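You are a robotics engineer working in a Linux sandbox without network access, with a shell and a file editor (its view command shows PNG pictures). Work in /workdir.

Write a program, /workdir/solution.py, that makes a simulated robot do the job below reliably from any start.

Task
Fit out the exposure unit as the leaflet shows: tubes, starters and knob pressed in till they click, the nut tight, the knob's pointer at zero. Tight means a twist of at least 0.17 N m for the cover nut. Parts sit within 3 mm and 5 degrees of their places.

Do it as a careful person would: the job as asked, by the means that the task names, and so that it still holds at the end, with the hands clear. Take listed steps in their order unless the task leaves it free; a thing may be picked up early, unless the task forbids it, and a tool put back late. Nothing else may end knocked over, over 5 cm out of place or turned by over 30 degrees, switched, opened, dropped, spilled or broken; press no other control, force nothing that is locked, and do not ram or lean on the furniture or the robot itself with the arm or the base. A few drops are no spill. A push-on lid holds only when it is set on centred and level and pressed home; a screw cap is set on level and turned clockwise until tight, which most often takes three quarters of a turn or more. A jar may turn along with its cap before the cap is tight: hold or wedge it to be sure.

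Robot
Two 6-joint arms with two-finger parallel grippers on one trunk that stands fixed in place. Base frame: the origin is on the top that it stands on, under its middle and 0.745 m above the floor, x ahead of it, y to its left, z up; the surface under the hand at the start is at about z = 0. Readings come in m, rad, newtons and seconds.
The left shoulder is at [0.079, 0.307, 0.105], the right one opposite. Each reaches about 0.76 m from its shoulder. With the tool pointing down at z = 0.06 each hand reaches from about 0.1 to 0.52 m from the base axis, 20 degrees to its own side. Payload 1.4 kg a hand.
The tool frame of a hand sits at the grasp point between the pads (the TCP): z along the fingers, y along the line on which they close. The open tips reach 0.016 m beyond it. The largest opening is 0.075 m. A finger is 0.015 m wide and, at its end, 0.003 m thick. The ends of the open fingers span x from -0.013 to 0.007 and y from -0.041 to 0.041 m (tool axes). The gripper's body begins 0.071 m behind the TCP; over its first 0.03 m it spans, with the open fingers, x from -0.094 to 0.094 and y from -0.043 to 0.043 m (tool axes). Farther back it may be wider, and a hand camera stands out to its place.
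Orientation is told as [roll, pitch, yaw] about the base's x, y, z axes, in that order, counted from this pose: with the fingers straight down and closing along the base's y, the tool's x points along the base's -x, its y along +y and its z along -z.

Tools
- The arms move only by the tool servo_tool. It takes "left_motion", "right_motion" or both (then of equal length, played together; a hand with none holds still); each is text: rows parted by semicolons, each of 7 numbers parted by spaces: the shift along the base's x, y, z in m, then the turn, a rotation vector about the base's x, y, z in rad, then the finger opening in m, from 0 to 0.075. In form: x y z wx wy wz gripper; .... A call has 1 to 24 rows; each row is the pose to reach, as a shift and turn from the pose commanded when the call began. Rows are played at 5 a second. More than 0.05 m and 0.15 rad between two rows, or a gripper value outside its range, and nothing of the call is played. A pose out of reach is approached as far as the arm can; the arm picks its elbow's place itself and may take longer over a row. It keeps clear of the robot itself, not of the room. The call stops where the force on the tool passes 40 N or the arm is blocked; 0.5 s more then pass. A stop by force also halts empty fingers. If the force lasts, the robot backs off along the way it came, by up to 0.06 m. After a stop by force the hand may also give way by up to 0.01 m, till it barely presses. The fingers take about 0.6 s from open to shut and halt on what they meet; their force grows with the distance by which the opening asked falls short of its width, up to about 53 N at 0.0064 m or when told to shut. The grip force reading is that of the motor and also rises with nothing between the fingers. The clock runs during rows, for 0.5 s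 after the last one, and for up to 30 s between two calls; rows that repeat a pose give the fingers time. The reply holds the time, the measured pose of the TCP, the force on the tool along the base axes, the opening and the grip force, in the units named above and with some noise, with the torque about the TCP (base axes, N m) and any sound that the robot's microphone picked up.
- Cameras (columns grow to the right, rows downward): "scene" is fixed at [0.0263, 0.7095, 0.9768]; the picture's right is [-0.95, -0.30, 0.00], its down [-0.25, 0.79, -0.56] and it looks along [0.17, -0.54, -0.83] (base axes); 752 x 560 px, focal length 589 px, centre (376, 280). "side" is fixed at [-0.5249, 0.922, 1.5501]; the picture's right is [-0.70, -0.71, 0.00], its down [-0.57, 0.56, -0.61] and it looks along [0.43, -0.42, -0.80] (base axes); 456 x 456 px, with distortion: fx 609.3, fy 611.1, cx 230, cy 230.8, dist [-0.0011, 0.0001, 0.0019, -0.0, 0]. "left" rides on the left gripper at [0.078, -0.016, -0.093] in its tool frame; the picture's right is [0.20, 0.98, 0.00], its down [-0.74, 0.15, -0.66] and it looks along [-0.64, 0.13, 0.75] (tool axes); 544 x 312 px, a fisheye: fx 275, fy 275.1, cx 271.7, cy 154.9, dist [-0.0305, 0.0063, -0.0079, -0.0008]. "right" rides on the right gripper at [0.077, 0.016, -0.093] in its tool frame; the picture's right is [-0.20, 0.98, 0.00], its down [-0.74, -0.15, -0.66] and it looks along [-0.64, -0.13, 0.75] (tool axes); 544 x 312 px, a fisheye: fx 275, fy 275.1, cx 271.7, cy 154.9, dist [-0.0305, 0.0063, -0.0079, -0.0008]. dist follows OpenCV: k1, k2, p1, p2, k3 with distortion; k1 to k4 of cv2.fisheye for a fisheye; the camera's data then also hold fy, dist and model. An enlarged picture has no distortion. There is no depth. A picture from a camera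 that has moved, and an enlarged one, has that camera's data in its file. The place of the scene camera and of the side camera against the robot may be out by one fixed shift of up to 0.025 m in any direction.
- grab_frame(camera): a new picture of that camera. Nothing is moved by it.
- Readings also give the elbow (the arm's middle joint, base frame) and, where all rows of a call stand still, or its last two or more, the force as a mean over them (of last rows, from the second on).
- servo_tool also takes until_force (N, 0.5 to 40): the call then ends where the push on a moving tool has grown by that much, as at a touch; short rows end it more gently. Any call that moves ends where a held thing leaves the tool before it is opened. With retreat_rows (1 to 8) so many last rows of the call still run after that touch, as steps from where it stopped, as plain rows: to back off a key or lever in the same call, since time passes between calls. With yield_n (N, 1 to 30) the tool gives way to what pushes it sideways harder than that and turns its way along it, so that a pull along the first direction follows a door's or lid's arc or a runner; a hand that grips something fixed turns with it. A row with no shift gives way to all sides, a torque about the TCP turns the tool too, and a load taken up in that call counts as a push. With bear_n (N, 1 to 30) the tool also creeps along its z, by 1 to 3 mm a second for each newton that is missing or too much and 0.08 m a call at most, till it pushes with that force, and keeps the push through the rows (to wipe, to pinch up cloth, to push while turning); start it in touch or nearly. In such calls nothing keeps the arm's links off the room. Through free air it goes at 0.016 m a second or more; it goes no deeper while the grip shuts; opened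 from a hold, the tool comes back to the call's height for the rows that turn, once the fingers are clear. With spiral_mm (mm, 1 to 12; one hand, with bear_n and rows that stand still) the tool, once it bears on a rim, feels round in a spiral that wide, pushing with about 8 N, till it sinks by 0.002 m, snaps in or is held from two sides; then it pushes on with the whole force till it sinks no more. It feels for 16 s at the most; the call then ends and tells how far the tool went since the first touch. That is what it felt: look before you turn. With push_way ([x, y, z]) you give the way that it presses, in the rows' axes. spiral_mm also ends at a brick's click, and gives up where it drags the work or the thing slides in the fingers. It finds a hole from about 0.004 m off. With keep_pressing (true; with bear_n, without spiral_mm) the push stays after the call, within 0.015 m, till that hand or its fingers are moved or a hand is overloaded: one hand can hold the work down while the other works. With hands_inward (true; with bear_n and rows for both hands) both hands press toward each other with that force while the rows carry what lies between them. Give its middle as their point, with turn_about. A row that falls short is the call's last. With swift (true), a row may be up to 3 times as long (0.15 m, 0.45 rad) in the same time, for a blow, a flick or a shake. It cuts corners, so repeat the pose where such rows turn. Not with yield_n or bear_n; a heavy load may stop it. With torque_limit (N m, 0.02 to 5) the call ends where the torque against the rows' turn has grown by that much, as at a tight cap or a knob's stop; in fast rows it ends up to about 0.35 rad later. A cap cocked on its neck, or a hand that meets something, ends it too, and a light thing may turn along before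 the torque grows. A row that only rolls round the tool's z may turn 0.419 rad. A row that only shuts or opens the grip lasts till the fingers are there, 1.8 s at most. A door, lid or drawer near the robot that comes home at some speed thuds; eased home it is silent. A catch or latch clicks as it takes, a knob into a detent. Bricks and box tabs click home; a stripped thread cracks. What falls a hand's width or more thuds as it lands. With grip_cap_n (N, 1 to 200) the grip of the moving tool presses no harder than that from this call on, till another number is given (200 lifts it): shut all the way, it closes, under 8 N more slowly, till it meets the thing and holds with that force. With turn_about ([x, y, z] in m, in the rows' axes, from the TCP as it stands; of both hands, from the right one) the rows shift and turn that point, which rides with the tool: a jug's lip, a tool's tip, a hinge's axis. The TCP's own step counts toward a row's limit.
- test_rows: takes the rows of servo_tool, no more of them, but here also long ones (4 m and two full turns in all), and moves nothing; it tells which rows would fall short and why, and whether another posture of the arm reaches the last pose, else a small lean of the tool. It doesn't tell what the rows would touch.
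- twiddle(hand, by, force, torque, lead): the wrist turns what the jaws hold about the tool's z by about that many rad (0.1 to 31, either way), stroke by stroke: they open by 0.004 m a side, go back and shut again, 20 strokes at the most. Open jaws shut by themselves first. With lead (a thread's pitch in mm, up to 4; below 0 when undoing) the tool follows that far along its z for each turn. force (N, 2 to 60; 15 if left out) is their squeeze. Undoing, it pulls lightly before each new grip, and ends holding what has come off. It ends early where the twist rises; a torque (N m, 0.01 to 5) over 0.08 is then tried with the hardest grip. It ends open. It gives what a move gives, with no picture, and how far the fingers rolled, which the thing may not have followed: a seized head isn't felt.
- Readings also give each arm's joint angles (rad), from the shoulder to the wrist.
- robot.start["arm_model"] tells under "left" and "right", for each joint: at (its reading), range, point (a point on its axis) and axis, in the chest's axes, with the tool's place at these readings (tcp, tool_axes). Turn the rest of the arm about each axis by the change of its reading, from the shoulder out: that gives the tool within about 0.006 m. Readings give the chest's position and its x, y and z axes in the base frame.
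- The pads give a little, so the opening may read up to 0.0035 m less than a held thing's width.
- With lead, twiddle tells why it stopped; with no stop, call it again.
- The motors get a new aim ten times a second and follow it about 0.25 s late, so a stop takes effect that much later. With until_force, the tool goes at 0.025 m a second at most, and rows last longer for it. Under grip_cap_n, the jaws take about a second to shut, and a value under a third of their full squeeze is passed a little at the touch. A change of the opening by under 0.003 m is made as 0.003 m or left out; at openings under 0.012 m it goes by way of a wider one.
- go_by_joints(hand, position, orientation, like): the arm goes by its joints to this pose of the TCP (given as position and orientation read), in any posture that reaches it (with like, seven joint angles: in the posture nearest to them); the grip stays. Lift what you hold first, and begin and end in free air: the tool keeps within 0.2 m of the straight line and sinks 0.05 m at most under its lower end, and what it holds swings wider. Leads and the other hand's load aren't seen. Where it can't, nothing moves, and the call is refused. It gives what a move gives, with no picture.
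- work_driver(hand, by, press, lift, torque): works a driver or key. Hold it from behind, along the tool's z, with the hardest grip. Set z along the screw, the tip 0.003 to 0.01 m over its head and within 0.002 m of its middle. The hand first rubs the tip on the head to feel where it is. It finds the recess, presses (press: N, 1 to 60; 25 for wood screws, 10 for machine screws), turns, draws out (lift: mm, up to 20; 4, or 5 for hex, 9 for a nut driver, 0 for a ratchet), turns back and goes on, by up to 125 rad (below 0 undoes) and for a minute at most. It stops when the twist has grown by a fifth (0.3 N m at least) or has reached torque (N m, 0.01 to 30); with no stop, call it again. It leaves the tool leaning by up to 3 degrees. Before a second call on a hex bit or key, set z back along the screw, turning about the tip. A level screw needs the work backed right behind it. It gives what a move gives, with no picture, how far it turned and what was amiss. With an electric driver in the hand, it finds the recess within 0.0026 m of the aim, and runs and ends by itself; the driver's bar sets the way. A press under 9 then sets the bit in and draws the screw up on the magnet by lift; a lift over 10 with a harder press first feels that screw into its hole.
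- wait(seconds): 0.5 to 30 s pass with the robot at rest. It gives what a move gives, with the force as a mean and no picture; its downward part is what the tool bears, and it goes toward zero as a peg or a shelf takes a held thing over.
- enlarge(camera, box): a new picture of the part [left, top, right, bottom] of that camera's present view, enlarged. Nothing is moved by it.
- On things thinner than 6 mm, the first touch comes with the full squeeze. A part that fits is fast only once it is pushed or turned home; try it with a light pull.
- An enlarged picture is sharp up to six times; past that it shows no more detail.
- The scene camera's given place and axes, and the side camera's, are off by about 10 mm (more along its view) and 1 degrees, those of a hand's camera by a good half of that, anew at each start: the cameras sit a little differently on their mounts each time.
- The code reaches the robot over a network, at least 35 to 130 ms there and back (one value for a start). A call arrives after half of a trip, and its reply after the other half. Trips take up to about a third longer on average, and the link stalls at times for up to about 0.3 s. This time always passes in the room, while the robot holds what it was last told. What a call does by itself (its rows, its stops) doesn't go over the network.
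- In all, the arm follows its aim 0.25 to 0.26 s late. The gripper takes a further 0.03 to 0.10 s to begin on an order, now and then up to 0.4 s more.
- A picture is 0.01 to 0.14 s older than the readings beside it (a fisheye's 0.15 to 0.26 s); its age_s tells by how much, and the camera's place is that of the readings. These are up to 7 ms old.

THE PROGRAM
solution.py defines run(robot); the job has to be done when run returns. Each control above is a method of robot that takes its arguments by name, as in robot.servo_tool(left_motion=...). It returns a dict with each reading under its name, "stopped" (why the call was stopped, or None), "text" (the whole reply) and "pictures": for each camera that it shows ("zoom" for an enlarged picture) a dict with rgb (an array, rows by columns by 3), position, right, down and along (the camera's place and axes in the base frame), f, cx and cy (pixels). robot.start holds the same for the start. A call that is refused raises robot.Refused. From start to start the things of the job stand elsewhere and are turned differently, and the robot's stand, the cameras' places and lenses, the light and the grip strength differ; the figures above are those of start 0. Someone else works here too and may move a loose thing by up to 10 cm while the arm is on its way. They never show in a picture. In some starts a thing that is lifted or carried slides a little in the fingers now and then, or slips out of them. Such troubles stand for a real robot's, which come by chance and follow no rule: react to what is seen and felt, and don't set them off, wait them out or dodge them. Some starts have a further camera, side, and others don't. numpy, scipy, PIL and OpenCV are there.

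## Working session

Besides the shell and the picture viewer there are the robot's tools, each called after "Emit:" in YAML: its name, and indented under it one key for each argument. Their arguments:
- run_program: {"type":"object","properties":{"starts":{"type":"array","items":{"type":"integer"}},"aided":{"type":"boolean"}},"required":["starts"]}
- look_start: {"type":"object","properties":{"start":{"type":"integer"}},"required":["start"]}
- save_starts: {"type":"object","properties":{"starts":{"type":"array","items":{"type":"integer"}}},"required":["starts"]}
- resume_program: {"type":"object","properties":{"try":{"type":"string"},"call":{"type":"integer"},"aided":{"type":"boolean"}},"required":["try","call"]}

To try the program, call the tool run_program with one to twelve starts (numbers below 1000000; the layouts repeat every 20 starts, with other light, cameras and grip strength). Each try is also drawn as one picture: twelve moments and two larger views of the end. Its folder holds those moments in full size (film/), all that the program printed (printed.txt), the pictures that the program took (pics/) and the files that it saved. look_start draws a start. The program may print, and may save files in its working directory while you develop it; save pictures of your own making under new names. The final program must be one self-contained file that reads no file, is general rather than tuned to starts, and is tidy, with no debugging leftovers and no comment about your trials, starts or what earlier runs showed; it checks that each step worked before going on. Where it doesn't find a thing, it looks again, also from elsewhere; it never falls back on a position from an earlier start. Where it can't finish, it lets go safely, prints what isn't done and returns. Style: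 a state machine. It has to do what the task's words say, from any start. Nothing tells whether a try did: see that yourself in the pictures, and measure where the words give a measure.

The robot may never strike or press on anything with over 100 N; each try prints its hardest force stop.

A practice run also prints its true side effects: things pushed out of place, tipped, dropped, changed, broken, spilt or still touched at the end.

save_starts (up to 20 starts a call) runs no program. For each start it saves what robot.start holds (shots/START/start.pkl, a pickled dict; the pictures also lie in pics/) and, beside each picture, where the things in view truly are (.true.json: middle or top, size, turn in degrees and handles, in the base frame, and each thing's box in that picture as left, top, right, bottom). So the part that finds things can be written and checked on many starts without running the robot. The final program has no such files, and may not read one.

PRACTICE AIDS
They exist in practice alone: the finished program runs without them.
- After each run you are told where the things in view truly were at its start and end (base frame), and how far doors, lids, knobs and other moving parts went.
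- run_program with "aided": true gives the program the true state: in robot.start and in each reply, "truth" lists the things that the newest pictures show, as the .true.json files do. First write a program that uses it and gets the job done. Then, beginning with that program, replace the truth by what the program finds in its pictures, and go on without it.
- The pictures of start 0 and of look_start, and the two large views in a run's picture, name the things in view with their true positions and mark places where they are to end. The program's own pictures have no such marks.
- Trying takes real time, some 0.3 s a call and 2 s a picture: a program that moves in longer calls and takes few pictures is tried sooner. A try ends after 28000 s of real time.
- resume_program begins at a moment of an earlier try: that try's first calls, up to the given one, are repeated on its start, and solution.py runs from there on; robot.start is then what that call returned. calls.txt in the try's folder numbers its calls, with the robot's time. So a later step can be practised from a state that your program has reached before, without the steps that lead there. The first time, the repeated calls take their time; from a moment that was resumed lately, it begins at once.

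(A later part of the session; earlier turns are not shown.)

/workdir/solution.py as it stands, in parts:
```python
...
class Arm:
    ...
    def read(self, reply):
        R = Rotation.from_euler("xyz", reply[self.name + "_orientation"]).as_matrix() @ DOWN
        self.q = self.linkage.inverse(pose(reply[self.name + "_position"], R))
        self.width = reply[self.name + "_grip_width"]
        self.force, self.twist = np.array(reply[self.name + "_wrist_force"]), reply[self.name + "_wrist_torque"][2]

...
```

Emit:
run_program:
  starts: [205,216,213,141,143,145,146,149,152,155,157,158]
  aided: true

```text
start 205: the program ran to its end; ended at 2002 s after 830 calls; force stops 0; side effects: none; picture: runs/029_start205/film.png
truly, at the start (base frame, m): reflector middle [0.465, -0.142, 0.021], turned -15.0 degrees; timer cover middle [0.44, 0.033, 0.022], turned -90.0 degrees; framed pane middle [0.534, 0.647, 0.018], turned -106.0 degrees; cover nut middle [0.165, -0.05, 0.011], turned 75.0 degrees; timer knob middle [0.235, -0.125, 0.018], turned -160.0 degrees; ultraviolet tube middle [0.216, 0.575, 0.028], turned -90.0 degrees; lamp starter middle [0.256, 0.057, 0.02], turned -159.0 degrees; ultraviolet tube middle [0.252, 0.575, 0.028], turned -90.0 degrees; lamp starter middle [0.297, -0.001, 0.02], turned -59.0 degrees; ultraviolet tube middle [0.288, 0.575, 0.028], turned -90.0 degrees; lamp starter middle [0.307, -0.155, 0.02], turned 14.0 degrees; ultraviolet tube middle [0.324, 0.575, 0.028], turned -90.0 degrees; lamp starter middle [0.28, -0.202, 0.02], turned -108.0 degrees; exposure unit middle [0.38, 0.25, 0.042], turned -90.0 degrees; exposure unit job board middle [0.47, 0.25, 0.005], turned -90.0 degrees; exposure unit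 leaflet middle [0.651, 0.25, 0.142], turned -90.0 degrees
truly, at the end (base frame, m): reflector middle [0.381, 0.291, 0.027], turned -91.0 degrees; timer cover middle [0.381, 0.128, 0.069], turned -90.0 degrees; framed pane middle [0.381, 0.292, 0.065], turned -90.0 degrees; cover nut middle [0.381, 0.128, 0.072], turned -173.0 degrees; timer knob middle [0.325, 0.127, 0.073], turned -89.0 degrees; ultraviolet tube middle [0.41, 0.291, 0.037], turned 90.0 degrees; lamp starter middle [0.312, 0.128, 0.035], turned -170.0 degrees; ultraviolet tube middle [0.314, 0.291, 0.037], turned 90.0 degrees; lamp starter middle [0.405, 0.128, 0.035], turned -5.0 degrees; ultraviolet tube middle [0.448, 0.291, 0.037], turned 90.0 degrees; lamp starter middle [0.45, 0.128, 0.035], turned -9.0 degrees; ultraviolet tube middle [0.352, 0.291, 0.037], turned 90.0 degrees; lamp starter middle [0.357, 0.128, 0.035], turned -118.0 degrees; tube rest middle [0.272, 0.575, 0.018], turned -90.0 degrees; exposure unit middle [0.381, 0.25, 0.042], turned -90.0 degrees; exposure unit job board middle [0.47, 0.25, 0.005], turned -90.0 degrees
Setback: the left arm was stopped: stopped in row 5 (left hand): the held thing left the tool; the commanded pose is now the measured one.
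Setback: the left arm was stopped: stopped in row 7 (left hand): the held thing left the tool; the commanded pose is now the measured one.
The exposure unit is fitted out.
calls 830 t 2002 cpu 363 mem 327

start 216: the program ran to its end; ended at 1740 s after 761 calls; force stops 0; side effects: none; picture: runs/029_start216/film.png
truly, at the start (base frame, m): reflector middle [0.483, -0.2, 0.021], turned 92.0 degrees; timer cover middle [0.44, 0.033, 0.022], turned -90.0 degrees; framed pane middle [0.515, 0.61, 0.018], turned -91.0 degrees; cover nut middle [0.216, -0.03, 0.017], turned -113.0 degrees; timer knob middle [0.208, -0.139, 0.018], turned 5.0 degrees; ultraviolet tube middle [0.216, 0.575, 0.028], turned -90.0 degrees; lamp starter middle [0.268, 0.006, 0.02], turned -144.0 degrees; ultraviolet tube middle [0.252, 0.575, 0.028], turned -90.0 degrees; lamp starter middle [0.295, -0.079, 0.027], turned -90.0 degrees; ultraviolet tube middle [0.288, 0.575, 0.028], turned -90.0 degrees; lamp starter middle [0.302, -0.117, 0.02], turned -149.0 degrees; ultraviolet tube middle [0.324, 0.575, 0.028], turned -90.0 degrees; lamp starter middle [0.288, -0.171, 0.02], turned 43.0 degrees; exposure unit middle [0.38, 0.25, 0.042], turned -90.0 degrees; exposure unit job board middle [0.47, 0.25, 0.005], turned -90.0 degrees; exposure unit leaflet middle [0.651, 0.25, 0.142], turned -90.0 degrees
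truly, at the end (base frame, m): reflector middle [0.379, 0.29, 0.027], turned 90.0 degrees; timer cover middle [0.38, 0.127, 0.069], turned -90.0 degrees; framed pane middle [0.381, 0.291, 0.065], turned -90.0 degrees; cover nut middle [0.381, 0.128, 0.072], turned -174.0 degrees; timer knob middle [0.324, 0.127, 0.073], turned -90.0 degrees; ultraviolet tube middle [0.41, 0.291, 0.037], turned 90.0 degrees; lamp starter middle [0.357, 0.128, 0.035], turned -29.0 degrees; ultraviolet tube middle [0.314, 0.291, 0.037], turned 90.0 degrees; lamp starter middle [0.312, 0.128, 0.035], turned -29.0 degrees; ultraviolet tube middle [0.448, 0.291, 0.037], turned 90.0 degrees; ultraviolet tube middle [0.352, 0.291, 0.037], turned -90.0 degrees; lamp starter middle [0.45, 0.128, 0.035], turned -152.0 degrees; tube rest middle [0.27, 0.575, 0.018], turned -90.0 degrees; exposure unit middle [0.381, 0.25, 0.042], turned -90.0 degrees; exposure unit job board middle [0.47, 0.25, 0.005], turned -90.0 degrees
Setback: the right arm was stopped: stopped in row 4 (right hand): the arm was blocked; the commanded pose is now the measured one.
Setback: the left arm was stopped: stopped in row 6 (left hand): the held thing left the tool; the commanded pose is now the measured one.
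The exposure unit is fitted out.
calls 761 t 1740 cpu 303 mem 326

start 213: the program ran to its end; ended at 1881 s after 734 calls; force stops 0; side effects: none; picture: runs/029_start213/film.png
truly, at the start (base frame, m): reflector middle [0.485, -0.279, 0.021], turned -179.0 degrees; timer cover middle [0.39, -0.117, 0.022], turned -90.0 degrees; framed pane middle [0.471, 0.472, 0.018], turned -14.0 degrees; cover nut middle [0.155, -0.224, 0.017], turned -178.0 degrees; timer knob middle [0.152, -0.275, 0.018], turned 80.0 degrees; ultraviolet tube middle [0.166, 0.425, 0.028], turned -90.0 degrees; lamp starter middle [0.201, -0.137, 0.02], turned -141.0 degrees; ultraviolet tube middle [0.202, 0.425, 0.028], turned -90.0 degrees; lamp starter middle [0.254, -0.182, 0.02], turned 72.0 degrees; ultraviolet tube middle [0.238, 0.425, 0.028], turned -90.0 degrees; lamp starter middle [0.207, -0.336, 0.02], turned 12.0 degrees; ultraviolet tube middle [0.274, 0.425, 0.028], turned -90.0 degrees; lamp starter middle [0.28, -0.362, 0.02], turned -164.0 degrees; tube rest middle [0.22, 0.425, 0.018], turned -90.0 degrees; exposure unit middle [0.33, 0.1, 0.042], turned -90.0 degrees; exposure unit job board middle [0.42, 0.1, 0.005], turned -90.0 degrees
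truly, at the end (base frame, m): reflector middle [0.331, 0.142, 0.027], turned -90.0 degrees; timer cover middle [0.33, -0.022, 0.069], turned -90.0 degrees; framed pane middle [0.33, 0.141, 0.065], turned -90.0 degrees; cover nut middle [0.33, -0.022, 0.072], turned -108.0 degrees; timer knob middle [0.274, -0.022, 0.073], turned -91.0 degrees; ultraviolet tube middle [0.397, 0.141, 0.037], turned 90.0 degrees; lamp starter middle [0.306, -0.022, 0.035], turned 171.0 degrees; ultraviolet tube middle [0.359, 0.141, 0.037], turned 90.0 degrees; lamp starter middle [0.261, -0.022, 0.035], turned -170.0 degrees; ultraviolet tube middle [0.263, 0.141, 0.037], turned 90.0 degrees; lamp starter middle [0.399, -0.022, 0.035], turned 177.0 degrees; ultraviolet tube middle [0.301, 0.141, 0.037], turned 90.0 degrees; lamp starter middle [0.354, -0.022, 0.035], turned 173.0 degrees; tube rest middle [0.22, 0.425, 0.018], turned -90.0 degrees; exposure unit middle [0.33, 0.1, 0.042], turned -90.0 degrees; exposure unit job board middle [0.42, 0.1, 0.005], turned -90.0 degrees
Setback: the reflector is not where it was.
Setback: the pane does not sit in its place.
The exposure unit is fitted out.
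calls 734 t 1881 cpu 446 mem 199

start 141: the program ran to its end; ended at 1962 s after 794 calls; force stops 0; side effects: none; picture: runs/029_start141/film.png
truly, at the start (base frame, m): reflector middle [0.429, -0.336, 0.021], turned -45.0 degrees; timer cover middle [0.39, -0.117, 0.022], turned -90.0 degrees; framed pane middle [0.431, 0.502, 0.018], turned 103.0 degrees; cover nut middle [0.183, -0.128, 0.017], turned 113.0 degrees; timer knob middle [0.194, -0.299, 0.018], turned 32.0 degrees; ultraviolet tube middle [0.166, 0.425, 0.028], turned -90.0 degrees; lamp starter middle [0.241, -0.098, 0.02], turned -138.0 degrees; ultraviolet tube middle [0.202, 0.425, 0.028], turned -90.0 degrees; lamp starter middle [0.228, -0.16, 0.02], turned -176.0 degrees; ultraviolet tube middle [0.238, 0.425, 0.028], turned -90.0 degrees; lamp starter middle [0.262, -0.282, 0.02], turned -164.0 degrees; ultraviolet tube middle [0.274, 0.425, 0.028], turned -90.0 degrees; lamp starter middle [0.232, -0.398, 0.011], turned -100.0 degrees; tube rest middle [0.22, 0.425, 0.018], turned -90.0 degrees; exposure unit middle [0.33, 0.1, 0.042], turned -90.0 degrees; exposure unit job board middle [0.42, 0.1, 0.005], turned -90.0 degrees
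truly, at the end (base frame, m): reflector middle [0.331, 0.143, 0.027], turned 90.0 degrees; timer cover middle [0.329, -0.022, 0.069], turned -90.0 degrees; framed pane middle [0.329, 0.14, 0.065], turned -90.0 degrees; cover nut middle [0.33, -0.022, 0.072], turned 65.0 degrees; timer knob middle [0.273, -0.022, 0.073], turned -88.0 degrees; ultraviolet tube middle [0.397, 0.141, 0.037], turned 90.0 degrees; lamp starter middle [0.261, -0.022, 0.035], turned 176.0 degrees; ultraviolet tube middle [0.359, 0.141, 0.037], turned 90.0 degrees; lamp starter middle [0.354, -0.022, 0.035], turned -157.0 degrees; ultraviolet tube middle [0.301, 0.141, 0.037], turned 90.0 degrees; lamp starter middle [0.306, -0.022, 0.035], turned 178.0 degrees; ultraviolet tube middle [0.263, 0.141, 0.037], turned 90.0 degrees; lamp starter middle [0.399, -0.022, 0.035], turned 45.0 degrees; tube rest middle [0.22, 0.425, 0.018], turned -90.0 degrees; exposure unit middle [0.33, 0.1, 0.042], turned -90.0 degrees; exposure unit job board middle [0.42, 0.1, 0.005], turned -90.0 degrees
Setback: the right arm was stopped: stopped in row 24 (right hand): the held thing left the tool; the commanded pose is now the measured one.
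Setback: the right arm was stopped: stopped in row 23 (right hand): the held thing left the tool; the commanded pose is now the measured one.
The exposure unit is fitted out.
calls 794 t 1962 cpu 329 mem 198

start 143: the program ran to its end; ended at 1760 s after 729 calls; force stops 0; side effects: none; picture: runs/029_start143/film.png
truly, at the start (base frame, m): reflector middle [0.45, -0.155, 0.021], turned -54.0 degrees; timer cover middle [0.44, 0.033, 0.022], turned -90.0 degrees; framed pane middle [0.503, 0.646, 0.018], turned -69.0 degrees; cover nut middle [0.169, -0.039, 0.011], turned 85.0 degrees; timer knob middle [0.24, -0.166, 0.018], turned -173.0 degrees; ultraviolet tube middle [0.216, 0.575, 0.028], turned -90.0 degrees; lamp starter middle [0.274, 0.048, 0.02], turned 152.0 degrees; ultraviolet tube middle [0.252, 0.575, 0.028], turned -90.0 degrees; lamp starter middle [0.295, -0.079, 0.027], turned -90.0 degrees; ultraviolet tube middle [0.288, 0.575, 0.028], turned -90.0 degrees; lamp starter middle [0.295, -0.133, 0.027], turned -90.0 degrees; ultraviolet tube middle [0.324, 0.575, 0.028], turned -90.0 degrees; lamp starter middle [0.285, -0.196, 0.02], turned 49.0 degrees; exposure unit middle [0.38, 0.25, 0.042], turned -90.0 degrees; exposure unit job board middle [0.47, 0.25, 0.005], turned -90.0 degrees; exposure unit leaflet middle [0.651, 0.25, 0.142], turned -90.0 degrees
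truly, at the end (base frame, m): reflector middle [0.38, 0.292, 0.027], turned -90.0 degrees; timer cover middle [0.38, 0.128, 0.069], turned -90.0 degrees; framed pane middle [0.38, 0.292, 0.065], turned -90.0 degrees; cover nut middle [0.38, 0.129, 0.072], turned 142.0 degrees; timer knob middle [0.324, 0.128, 0.073], turned -90.0 degrees; ultraviolet tube middle [0.41, 0.292, 0.037], turned 90.0 degrees; lamp starter middle [0.404, 0.129, 0.035], turned 161.0 degrees; ultraviolet tube middle [0.314, 0.292, 0.037], turned 90.0 degrees; lamp starter middle [0.311, 0.129, 0.035], turned -43.0 degrees; ultraviolet tube middle [0.448, 0.292, 0.037], turned -90.0 degrees; lamp starter middle [0.356, 0.129, 0.035], turned -15.0 degrees; ultraviolet tube middle [0.352, 0.292, 0.037], turned -90.0 degrees; lamp starter middle [0.449, 0.129, 0.035], turned -48.0 degrees; tube rest middle [0.271, 0.575, 0.018], turned -90.0 degrees; exposure unit middle [0.381, 0.251, 0.042], turned -90.0 degrees; exposure unit job board middle [0.47, 0.25, 0.005], turned -90.0 degrees
The exposure unit is fitted out.
calls 729 t 1760 cpu 304 mem 190

start 145: the program ran to its end; ended at 1771 s after 749 calls; force stops 0; side effects: none; picture: runs/029_start145/film.png
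truly, at the start (base frame, m): reflector middle [0.465, -0.142, 0.021], turned -15.0 degrees; timer cover middle [0.44, 0.033, 0.022], turned -90.0 degrees; framed pane middle [0.534, 0.647, 0.018], turned -106.0 degrees; cover nut middle [0.165, -0.05, 0.011], turned 75.0 degrees; timer knob middle [0.235, -0.125, 0.018], turned -160.0 degrees; ultraviolet tube middle [0.216, 0.575, 0.028], turned -90.0 degrees; lamp starter middle [0.256, 0.057, 0.02], turned -159.0 degrees; ultraviolet tube middle [0.252, 0.575, 0.028], turned -90.0 degrees; lamp starter middle [0.297, -0.001, 0.02], turned -59.0 degrees; ultraviolet tube middle [0.288, 0.575, 0.028], turned -90.0 degrees; lamp starter middle [0.307, -0.155, 0.02], turned 14.0 degrees; ultraviolet tube middle [0.324, 0.575, 0.028], turned -90.0 degrees; lamp starter middle [0.28, -0.202, 0.02], turned -108.0 degrees; exposure unit middle [0.38, 0.25, 0.042], turned -90.0 degrees; exposure unit job board middle [0.47, 0.25, 0.005], turned -90.0 degrees; exposure unit leaflet middle [0.651, 0.25, 0.142], turned -90.0 degrees
truly, at the end (base frame, m): reflector middle [0.379, 0.292, 0.027], turned -90.0 degrees; timer cover middle [0.38, 0.128, 0.069], turned -89.0 degrees; framed pane middle [0.38, 0.291, 0.065], turned -90.0 degrees; cover nut middle [0.38, 0.128, 0.072], turned -21.0 degrees; timer knob middle [0.324, 0.127, 0.073], turned -89.0 degrees; ultraviolet tube middle [0.351, 0.291, 0.037], turned 90.0 degrees; lamp starter middle [0.311, 0.128, 0.035], turned 178.0 degrees; ultraviolet tube middle [0.409, 0.291, 0.037], turned 90.0 degrees; lamp starter middle [0.404, 0.128, 0.035], turned 169.0 degrees; ultraviolet tube middle [0.313, 0.291, 0.037], turned 90.0 degrees; lamp starter middle [0.449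, 0.128, 0.035], turned -43.0 degrees; ultraviolet tube middle [0.447, 0.291, 0.037], turned 90.0 degrees; lamp starter middle [0.356, 0.128, 0.035], turned -118.0 degrees; tube rest middle [0.268, 0.575, 0.018], turned -90.0 degrees; exposure unit middle [0.38, 0.25, 0.042], turned -90.0 degrees; exposure unit job board middle [0.47, 0.25, 0.005], turned -90.0 degrees
The exposure unit is fitted out.
calls 749 t 1771 cpu 328 mem 327

start 146: the program ran to its end; ended at 1906 s after 789 calls; force stops 0; side effects: none; picture: runs/029_start146/film.png
truly, at the start (base frame, m): reflector middle [0.452, -0.167, 0.021], turned 54.0 degrees; timer cover middle [0.39, 0.033, 0.022], turned -90.0 degrees; framed pane middle [0.439, 0.615, 0.018], turned -4.0 degrees; cover nut middle [0.158, -0.027, 0.017], turned -172.0 degrees; timer knob middle [0.185, -0.125, 0.018], turned -160.0 degrees; ultraviolet tube middle [0.166, 0.575, 0.028], turned -90.0 degrees; lamp starter middle [0.251, 0.037, 0.02], turned 136.0 degrees; ultraviolet tube middle [0.202, 0.575, 0.028], turned -90.0 degrees; lamp starter middle [0.278, -0.057, 0.02], turned 72.0 degrees; ultraviolet tube middle [0.238, 0.575, 0.028], turned -90.0 degrees; lamp starter middle [0.253, -0.191, 0.02], turned 88.0 degrees; ultraviolet tube middle [0.274, 0.575, 0.028], turned -90.0 degrees; lamp starter middle [0.201, -0.292, 0.011], turned -87.0 degrees; exposure unit job board middle [0.42, 0.25, 0.005], turned -90.0 degrees; exposure unit middle [0.33, 0.25, 0.042], turned -90.0 degrees; exposure unit leaflet middle [0.601, 0.25, 0.142], turned -90.0 degrees
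truly, at the end (base frame, m): reflector middle [0.33, 0.292, 0.027], turned -91.0 degrees; timer cover middle [0.329, 0.128, 0.069], turned -90.0 degrees; framed pane middle [0.33, 0.292, 0.065], turned -90.0 degrees; cover nut middle [0.33, 0.128, 0.072], turned -178.0 degrees; timer knob middle [0.273, 0.128, 0.073], turned -89.0 degrees; ultraviolet tube middle [0.263, 0.291, 0.037], turned 90.0 degrees; lamp starter middle [0.399, 0.128, 0.035], turned 115.0 degrees; ultraviolet tube middle [0.397, 0.291, 0.037], turned -90.0 degrees; lamp starter middle [0.261, 0.128, 0.035], turned -68.0 degrees; ultraviolet tube middle [0.301, 0.291, 0.037], turned 90.0 degrees; lamp starter middle [0.306, 0.128, 0.035], turned -160.0 degrees; ultraviolet tube middle [0.359, 0.291, 0.037], turned 90.0 degrees; lamp starter middle [0.354, 0.128, 0.035], turned -20.0 degrees; tube rest middle [0.218, 0.575, 0.018], turned -90.0 degrees; exposure unit middle [0.33, 0.25, 0.042], turned -90.0 degrees; exposure unit job board middle [0.42, 0.25, 0.005], turned -90.0 degrees
Setback: the starter is not where it was.
Setback: the left arm was stopped: stopped in row 6 (left hand): the held thing left the tool; the commanded pose is now the measured one.
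The exposure unit is fitted out.
calls 789 t 1906 cpu 340 mem 327

start 149: the program ran to its end; ended at 1584 s after 663 calls; force stops 0; side effects: none; picture: runs/029_start149/film.png
truly, at the start (base frame, m): reflector middle [0.503, -0.334, 0.021], turned -97.0 degrees; timer cover middle [0.44, -0.167, 0.022], turned -90.0 degrees; framed pane middle [0.506, 0.451, 0.018], turned -166.0 degrees; cover nut middle [0.203, -0.161, 0.017], turned 140.0 degrees; timer knob middle [0.241, -0.295, 0.018], turned -145.0 degrees; ultraviolet tube middle [0.216, 0.375, 0.028], turned -90.0 degrees; lamp starter middle [0.26, -0.161, 0.02], turned -169.0 degrees; ultraviolet tube middle [0.252, 0.375, 0.028], turned -90.0 degrees; lamp starter middle [0.337, -0.241, 0.02], turned -154.0 degrees; ultraviolet tube middle [0.288, 0.375, 0.028], turned -90.0 degrees; lamp starter middle [0.295, -0.333, 0.027], turned -90.0 degrees; ultraviolet tube middle [0.324, 0.375, 0.028], turned -90.0 degrees; lamp starter middle [0.26, -0.38, 0.02], turned 117.0 degrees; tube rest middle [0.27, 0.375, 0.018], turned -90.0 degrees; exposure unit middle [0.38, 0.05, 0.042], turned -90.0 degrees; exposure unit job board middle [0.47, 0.05, 0.005], turned -90.0 degrees
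truly, at the end (base frame, m): reflector middle [0.382, 0.09, 0.027], turned -90.0 degrees; timer cover middle [0.379, -0.072, 0.069], turned -90.0 degrees; framed pane middle [0.38, 0.091, 0.065], turned 90.0 degrees; cover nut middle [0.38, -0.072, 0.072], turned 127.0 degrees; timer knob middle [0.323, -0.072, 0.073], turned -88.0 degrees; ultraviolet tube middle [0.313, 0.091, 0.037], turned 90.0 degrees; lamp starter middle [0.449, -0.072, 0.035], turned -177.0 degrees; ultraviolet tube middle [0.351, 0.091, 0.037], turned 90.0 degrees; lamp starter middle [0.404, -0.072, 0.035], turned 166.0 degrees; ultraviolet tube middle [0.409, 0.091, 0.037], turned 90.0 degrees; lamp starter middle [0.311, -0.072, 0.035], turned -76.0 degrees; ultraviolet tube middle [0.447, 0.091, 0.037], turned 90.0 degrees; lamp starter middle [0.356, -0.072, 0.035], turned -167.0 degrees; tube rest middle [0.27, 0.375, 0.018], turned -90.0 degrees; exposure unit middle [0.38, 0.05, 0.042], turned -90.0 degrees; exposure unit job board middle [0.47, 0.05, 0.005], turned -90.0 degrees
The exposure unit is fitted out.
calls 663 t 1584 cpu 274 mem 212

start 152: the program ran to its end; ended at 1565 s after 675 calls; force stops 0; side effects: none; picture: runs/029_start152/film.png
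truly, at the start (base frame, m): reflector middle [0.389, -0.3, 0.021], turned -96.0 degrees; timer cover middle [0.39, -0.117, 0.022], turned -90.0 degrees; framed pane middle [0.457, 0.51, 0.018], turned -23.0 degrees; cover nut middle [0.162, -0.219, 0.017], turned 125.0 degrees; timer knob middle [0.139, -0.323, 0.018], turned -9.0 degrees; ultraviolet tube middle [0.166, 0.425, 0.028], turned -90.0 degrees; lamp starter middle [0.211, -0.104, 0.02], turned 73.0 degrees; ultraviolet tube middle [0.202, 0.425, 0.028], turned -90.0 degrees; lamp starter middle [0.219, -0.228, 0.02], turned 55.0 degrees; ultraviolet tube middle [0.238, 0.425, 0.028], turned -90.0 degrees; lamp starter middle [0.245, -0.283, 0.027], turned -90.0 degrees; ultraviolet tube middle [0.274, 0.425, 0.028], turned -90.0 degrees; lamp starter middle [0.202, -0.34, 0.02], turned 173.0 degrees; tube rest middle [0.22, 0.425, 0.018], turned -90.0 degrees; exposure unit middle [0.33, 0.1, 0.042], turned -90.0 degrees; exposure unit job board middle [0.42, 0.1, 0.005], turned -90.0 degrees
truly, at the end (base frame, m): reflector middle [0.33, 0.142, 0.027], turned -90.0 degrees; timer cover middle [0.329, -0.022, 0.069], turned -90.0 degrees; framed pane middle [0.331, 0.142, 0.065], turned -90.0 degrees; cover nut middle [0.33, -0.022, 0.072], turned -92.0 degrees; timer knob middle [0.273, -0.022, 0.073], turned -90.0 degrees; ultraviolet tube middle [0.397, 0.141, 0.037], turned 90.0 degrees; lamp starter middle [0.354, -0.022, 0.035], turned 92.0 degrees; ultraviolet tube middle [0.263, 0.141, 0.037], turned 90.0 degrees; lamp starter middle [0.306, -0.022, 0.035], turned -178.0 degrees; ultraviolet tube middle [0.301, 0.141, 0.037], turned 90.0 degrees; lamp starter middle [0.261, -0.022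, 0.035], turned -151.0 degrees; ultraviolet tube middle [0.359, 0.141, 0.037], turned 90.0 degrees; lamp starter middle [0.399, -0.022, 0.035], turned -139.0 degrees; tube rest middle [0.22, 0.425, 0.018], turned -90.0 degrees; exposure unit middle [0.33, 0.1, 0.042], turned -90.0 degrees; exposure unit job board middle [0.42, 0.1, 0.005], turned -90.0 degrees
The exposure unit is fitted out.
calls 675 t 1565 cpu 268 mem 200

start 155: the program ran to its end; ended at 1654 s after 690 calls; force stops 0; side effects: none; picture: runs/029_start155/film.png
truly, at the start (base frame, m): reflector middle [0.458, -0.184, 0.021], turned 94.0 degrees; timer cover middle [0.44, 0.033, 0.022], turned -90.0 degrees; framed pane middle [0.462, 0.586, 0.018], turned -90.0 degrees; cover nut middle [0.172, 0.034, 0.011], turned 91.0 degrees; timer knob middle [0.236, -0.094, 0.018], turned 156.0 degrees; ultraviolet tube middle [0.216, 0.575, 0.028], turned -90.0 degrees; lamp starter middle [0.251, 0.036, 0.02], turned -140.0 degrees; ultraviolet tube middle [0.252, 0.575, 0.028], turned -90.0 degrees; lamp starter middle [0.295, -0.079, 0.027], turned -90.0 degrees; ultraviolet tube middle [0.288, 0.575, 0.028], turned -90.0 degrees; lamp starter middle [0.295, -0.133, 0.027], turned -90.0 degrees; ultraviolet tube middle [0.324, 0.575, 0.028], turned -90.0 degrees; lamp starter middle [0.284, -0.183, 0.02], turned -84.0 degrees; exposure unit middle [0.38, 0.25, 0.042], turned -90.0 degrees; exposure unit job board middle [0.47, 0.25, 0.005], turned -90.0 degrees; exposure unit leaflet middle [0.651, 0.25, 0.142], turned -90.0 degrees
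truly, at the end (base frame, m): reflector middle [0.381, 0.293, 0.027], turned -90.0 degrees; timer cover middle [0.379, 0.128, 0.069], turned -90.0 degrees; framed pane middle [0.381, 0.29, 0.065], turned -90.0 degrees; cover nut middle [0.38, 0.128, 0.072], turned -73.0 degrees; timer knob middle [0.323, 0.128, 0.073], turned -92.0 degrees; ultraviolet tube middle [0.409, 0.291, 0.037], turned 90.0 degrees; lamp starter middle [0.404, 0.128, 0.035], turned -60.0 degrees; ultraviolet tube middle [0.313, 0.291, 0.037], turned 90.0 degrees; lamp starter middle [0.311, 0.128, 0.035], turned -75.0 degrees; ultraviolet tube middle [0.447, 0.291, 0.037], turned 90.0 degrees; lamp starter middle [0.356, 0.128, 0.035], turned -61.0 degrees; ultraviolet tube middle [0.351, 0.291, 0.037], turned 90.0 degrees; lamp starter middle [0.449, 0.128, 0.035], turned -43.0 degrees; tube rest middle [0.27, 0.575, 0.018], turned -90.0 degrees; exposure unit middle [0.38, 0.25, 0.042], turned -90.0 degrees; exposure unit job board middle [0.47, 0.25, 0.005], turned -90.0 degrees
The exposure unit is fitted out.
calls 690 t 1654 cpu 267 mem 326

start 157: the program ran to its end; ended at 1613 s after 687 calls; force stops 0; side effects: none; picture: runs/029_start157/film.png
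truly, at the start (base frame, m): reflector middle [0.485, -0.187, 0.021], turned 145.0 degrees; timer cover middle [0.44, 0.033, 0.022], turned -90.0 degrees; framed pane middle [0.462, 0.586, 0.018], turned -90.0 degrees; cover nut middle [0.195, -0.09, 0.017], turned 92.0 degrees; timer knob middle [0.241, -0.135, 0.018], turned -67.0 degrees; ultraviolet tube middle [0.216, 0.575, 0.028], turned -90.0 degrees; lamp starter middle [0.298, -0.038, 0.02], turned -143.0 degrees; ultraviolet tube middle [0.252, 0.575, 0.028], turned -90.0 degrees; lamp starter middle [0.295, -0.079, 0.027], turned -90.0 degrees; ultraviolet tube middle [0.288, 0.575, 0.028], turned -90.0 degrees; lamp starter middle [0.311, -0.149, 0.02], turned 44.0 degrees; ultraviolet tube middle [0.324, 0.575, 0.028], turned -90.0 degrees; lamp starter middle [0.323, -0.19, 0.02], turned -5.0 degrees; exposure unit middle [0.38, 0.25, 0.042], turned -90.0 degrees; exposure unit job board middle [0.47, 0.25, 0.005], turned -90.0 degrees; exposure unit leaflet middle [0.651, 0.25, 0.142], turned -90.0 degrees
truly, at the end (base frame, m): reflector middle [0.38, 0.292, 0.027], turned 90.0 degrees; timer cover middle [0.381, 0.128, 0.069], turned -90.0 degrees; framed pane middle [0.381, 0.292, 0.065], turned -90.0 degrees; cover nut middle [0.38, 0.128, 0.072], turned 126.0 degrees; timer knob middle [0.325, 0.128, 0.073], turned -91.0 degrees; ultraviolet tube middle [0.409, 0.291, 0.037], turned -90.0 degrees; lamp starter middle [0.356, 0.128, 0.035], turned -179.0 degrees; ultraviolet tube middle [0.313, 0.291, 0.037], turned 90.0 degrees; lamp starter middle [0.311, 0.128, 0.035], turned -45.0 degrees; ultraviolet tube middle [0.447, 0.291, 0.037], turned -90.0 degrees; lamp starter middle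 [0.404, 0.128, 0.035], turned -72.0 degrees; ultraviolet tube middle [0.351, 0.291, 0.037], turned 90.0 degrees; lamp starter middle [0.449, 0.128, 0.035], turned -88.0 degrees; tube rest middle [0.27, 0.575, 0.018], turned -90.0 degrees; exposure unit middle [0.38, 0.25, 0.042], turned -90.0 degrees; exposure unit job board middle [0.47, 0.25, 0.005], turned -90.0 degrees
The exposure unit is fitted out.
calls 687 t 1613 cpu 277 mem 327

start 158: the program ran to its end; ended at 1871 s after 769 calls; force stops 0; side effects: none; picture: runs/029_start158/film.png
truly, at the start (base frame, m): reflector middle [0.431, -0.345, 0.021], turned -64.0 degrees; timer cover middle [0.39, -0.117, 0.022], turned -90.0 degrees; framed pane middle [0.412, 0.436, 0.018], turned -90.0 degrees; cover nut middle [0.147, -0.224, 0.017], turned -165.0 degrees; timer knob middle [0.185, -0.275, 0.018], turned -160.0 degrees; ultraviolet tube middle [0.166, 0.425, 0.028], turned -90.0 degrees; lamp starter middle [0.204, -0.152, 0.02], turned 138.0 degrees; ultraviolet tube middle [0.202, 0.425, 0.028], turned -90.0 degrees; lamp starter middle [0.267, -0.174, 0.02], turned -3.0 degrees; ultraviolet tube middle [0.238, 0.425, 0.028], turned -90.0 degrees; lamp starter middle [0.274, -0.252, 0.02], turned -122.0 degrees; ultraviolet tube middle [0.274, 0.425, 0.028], turned -90.0 degrees; lamp starter middle [0.264, -0.326, 0.02], turned 85.0 degrees; tube rest middle [0.22, 0.425, 0.018], turned -90.0 degrees; exposure unit middle [0.33, 0.1, 0.042], turned -90.0 degrees; exposure unit job board middle [0.42, 0.1, 0.005], turned -90.0 degrees
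truly, at the end (base frame, m): reflector middle [0.329, 0.143, 0.027], turned 90.0 degrees; timer cover middle [0.329, -0.021, 0.069], turned -90.0 degrees; framed pane middle [0.331, 0.142, 0.065], turned 90.0 degrees; cover nut middle [0.33, -0.022, 0.072], turned -69.0 degrees; timer knob middle [0.273, -0.021, 0.073], turned -89.0 degrees; ultraviolet tube middle [0.263, 0.141, 0.037], turned 90.0 degrees; lamp starter middle [0.306, -0.022, 0.035], turned -179.0 degrees; ultraviolet tube middle [0.359, 0.141, 0.037], turned 90.0 degrees; lamp starter middle [0.399, -0.022, 0.035], turned -178.0 degrees; ultraviolet tube middle [0.301, 0.141, 0.037], turned 90.0 degrees; lamp starter middle [0.261, -0.022, 0.035], turned 178.0 degrees; ultraviolet tube middle [0.397, 0.141, 0.037], turned 90.0 degrees; lamp starter middle [0.354, -0.022, 0.035], turned -165.0 degrees; tube rest middle [0.219, 0.425, 0.018], turned -90.0 degrees; exposure unit middle [0.33, 0.1, 0.042], turned -90.0 degrees; exposure unit job board middle [0.42, 0.1, 0.005], turned -90.0 degrees
Setback: the right arm was stopped: stopped in row 24 (right hand): the held thing left the tool; the commanded pose is now the measured one.
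Setback: the knob is not where it was.
The exposure unit is fitted out.
calls 769 t 1871 cpu 357 mem 196
```

```bash
cd /workdir && cp final_v1.txt solution.py && md5sum solution.py final_v1.txt && wc -l solution.py && python3 -c "import ast;ast.parse(open('solution.py').read());print('parses')" && grep -n -i -E "open\(|pickle|truth|debug|imwrite|\.save|np\.load|start [0-9]|trial" solution.py | head -20
```

```text
72dd75b0b4f360f8fc2544f85fc2a41e  solution.py
72dd75b0b4f360f8fc2544f85fc2a41e  final_v1.txt
2146 solution.py
parses
```

```bash
cd /workdir; ls runs | tail -30
```

```text
027_start133
027_start134
027_start135
027_start137
027_start138
027_start139
028_start200
028_start201
028_start202
028_start204
028_start205
028_start207
028_start208
028_start210
028_start211
028_start213
028_start216
028_start219
029_start141
029_start143
029_start145
029_start146
029_start149
029_start152
029_start155
029_start157
029_start158
029_start205
029_start213
029_start216
```

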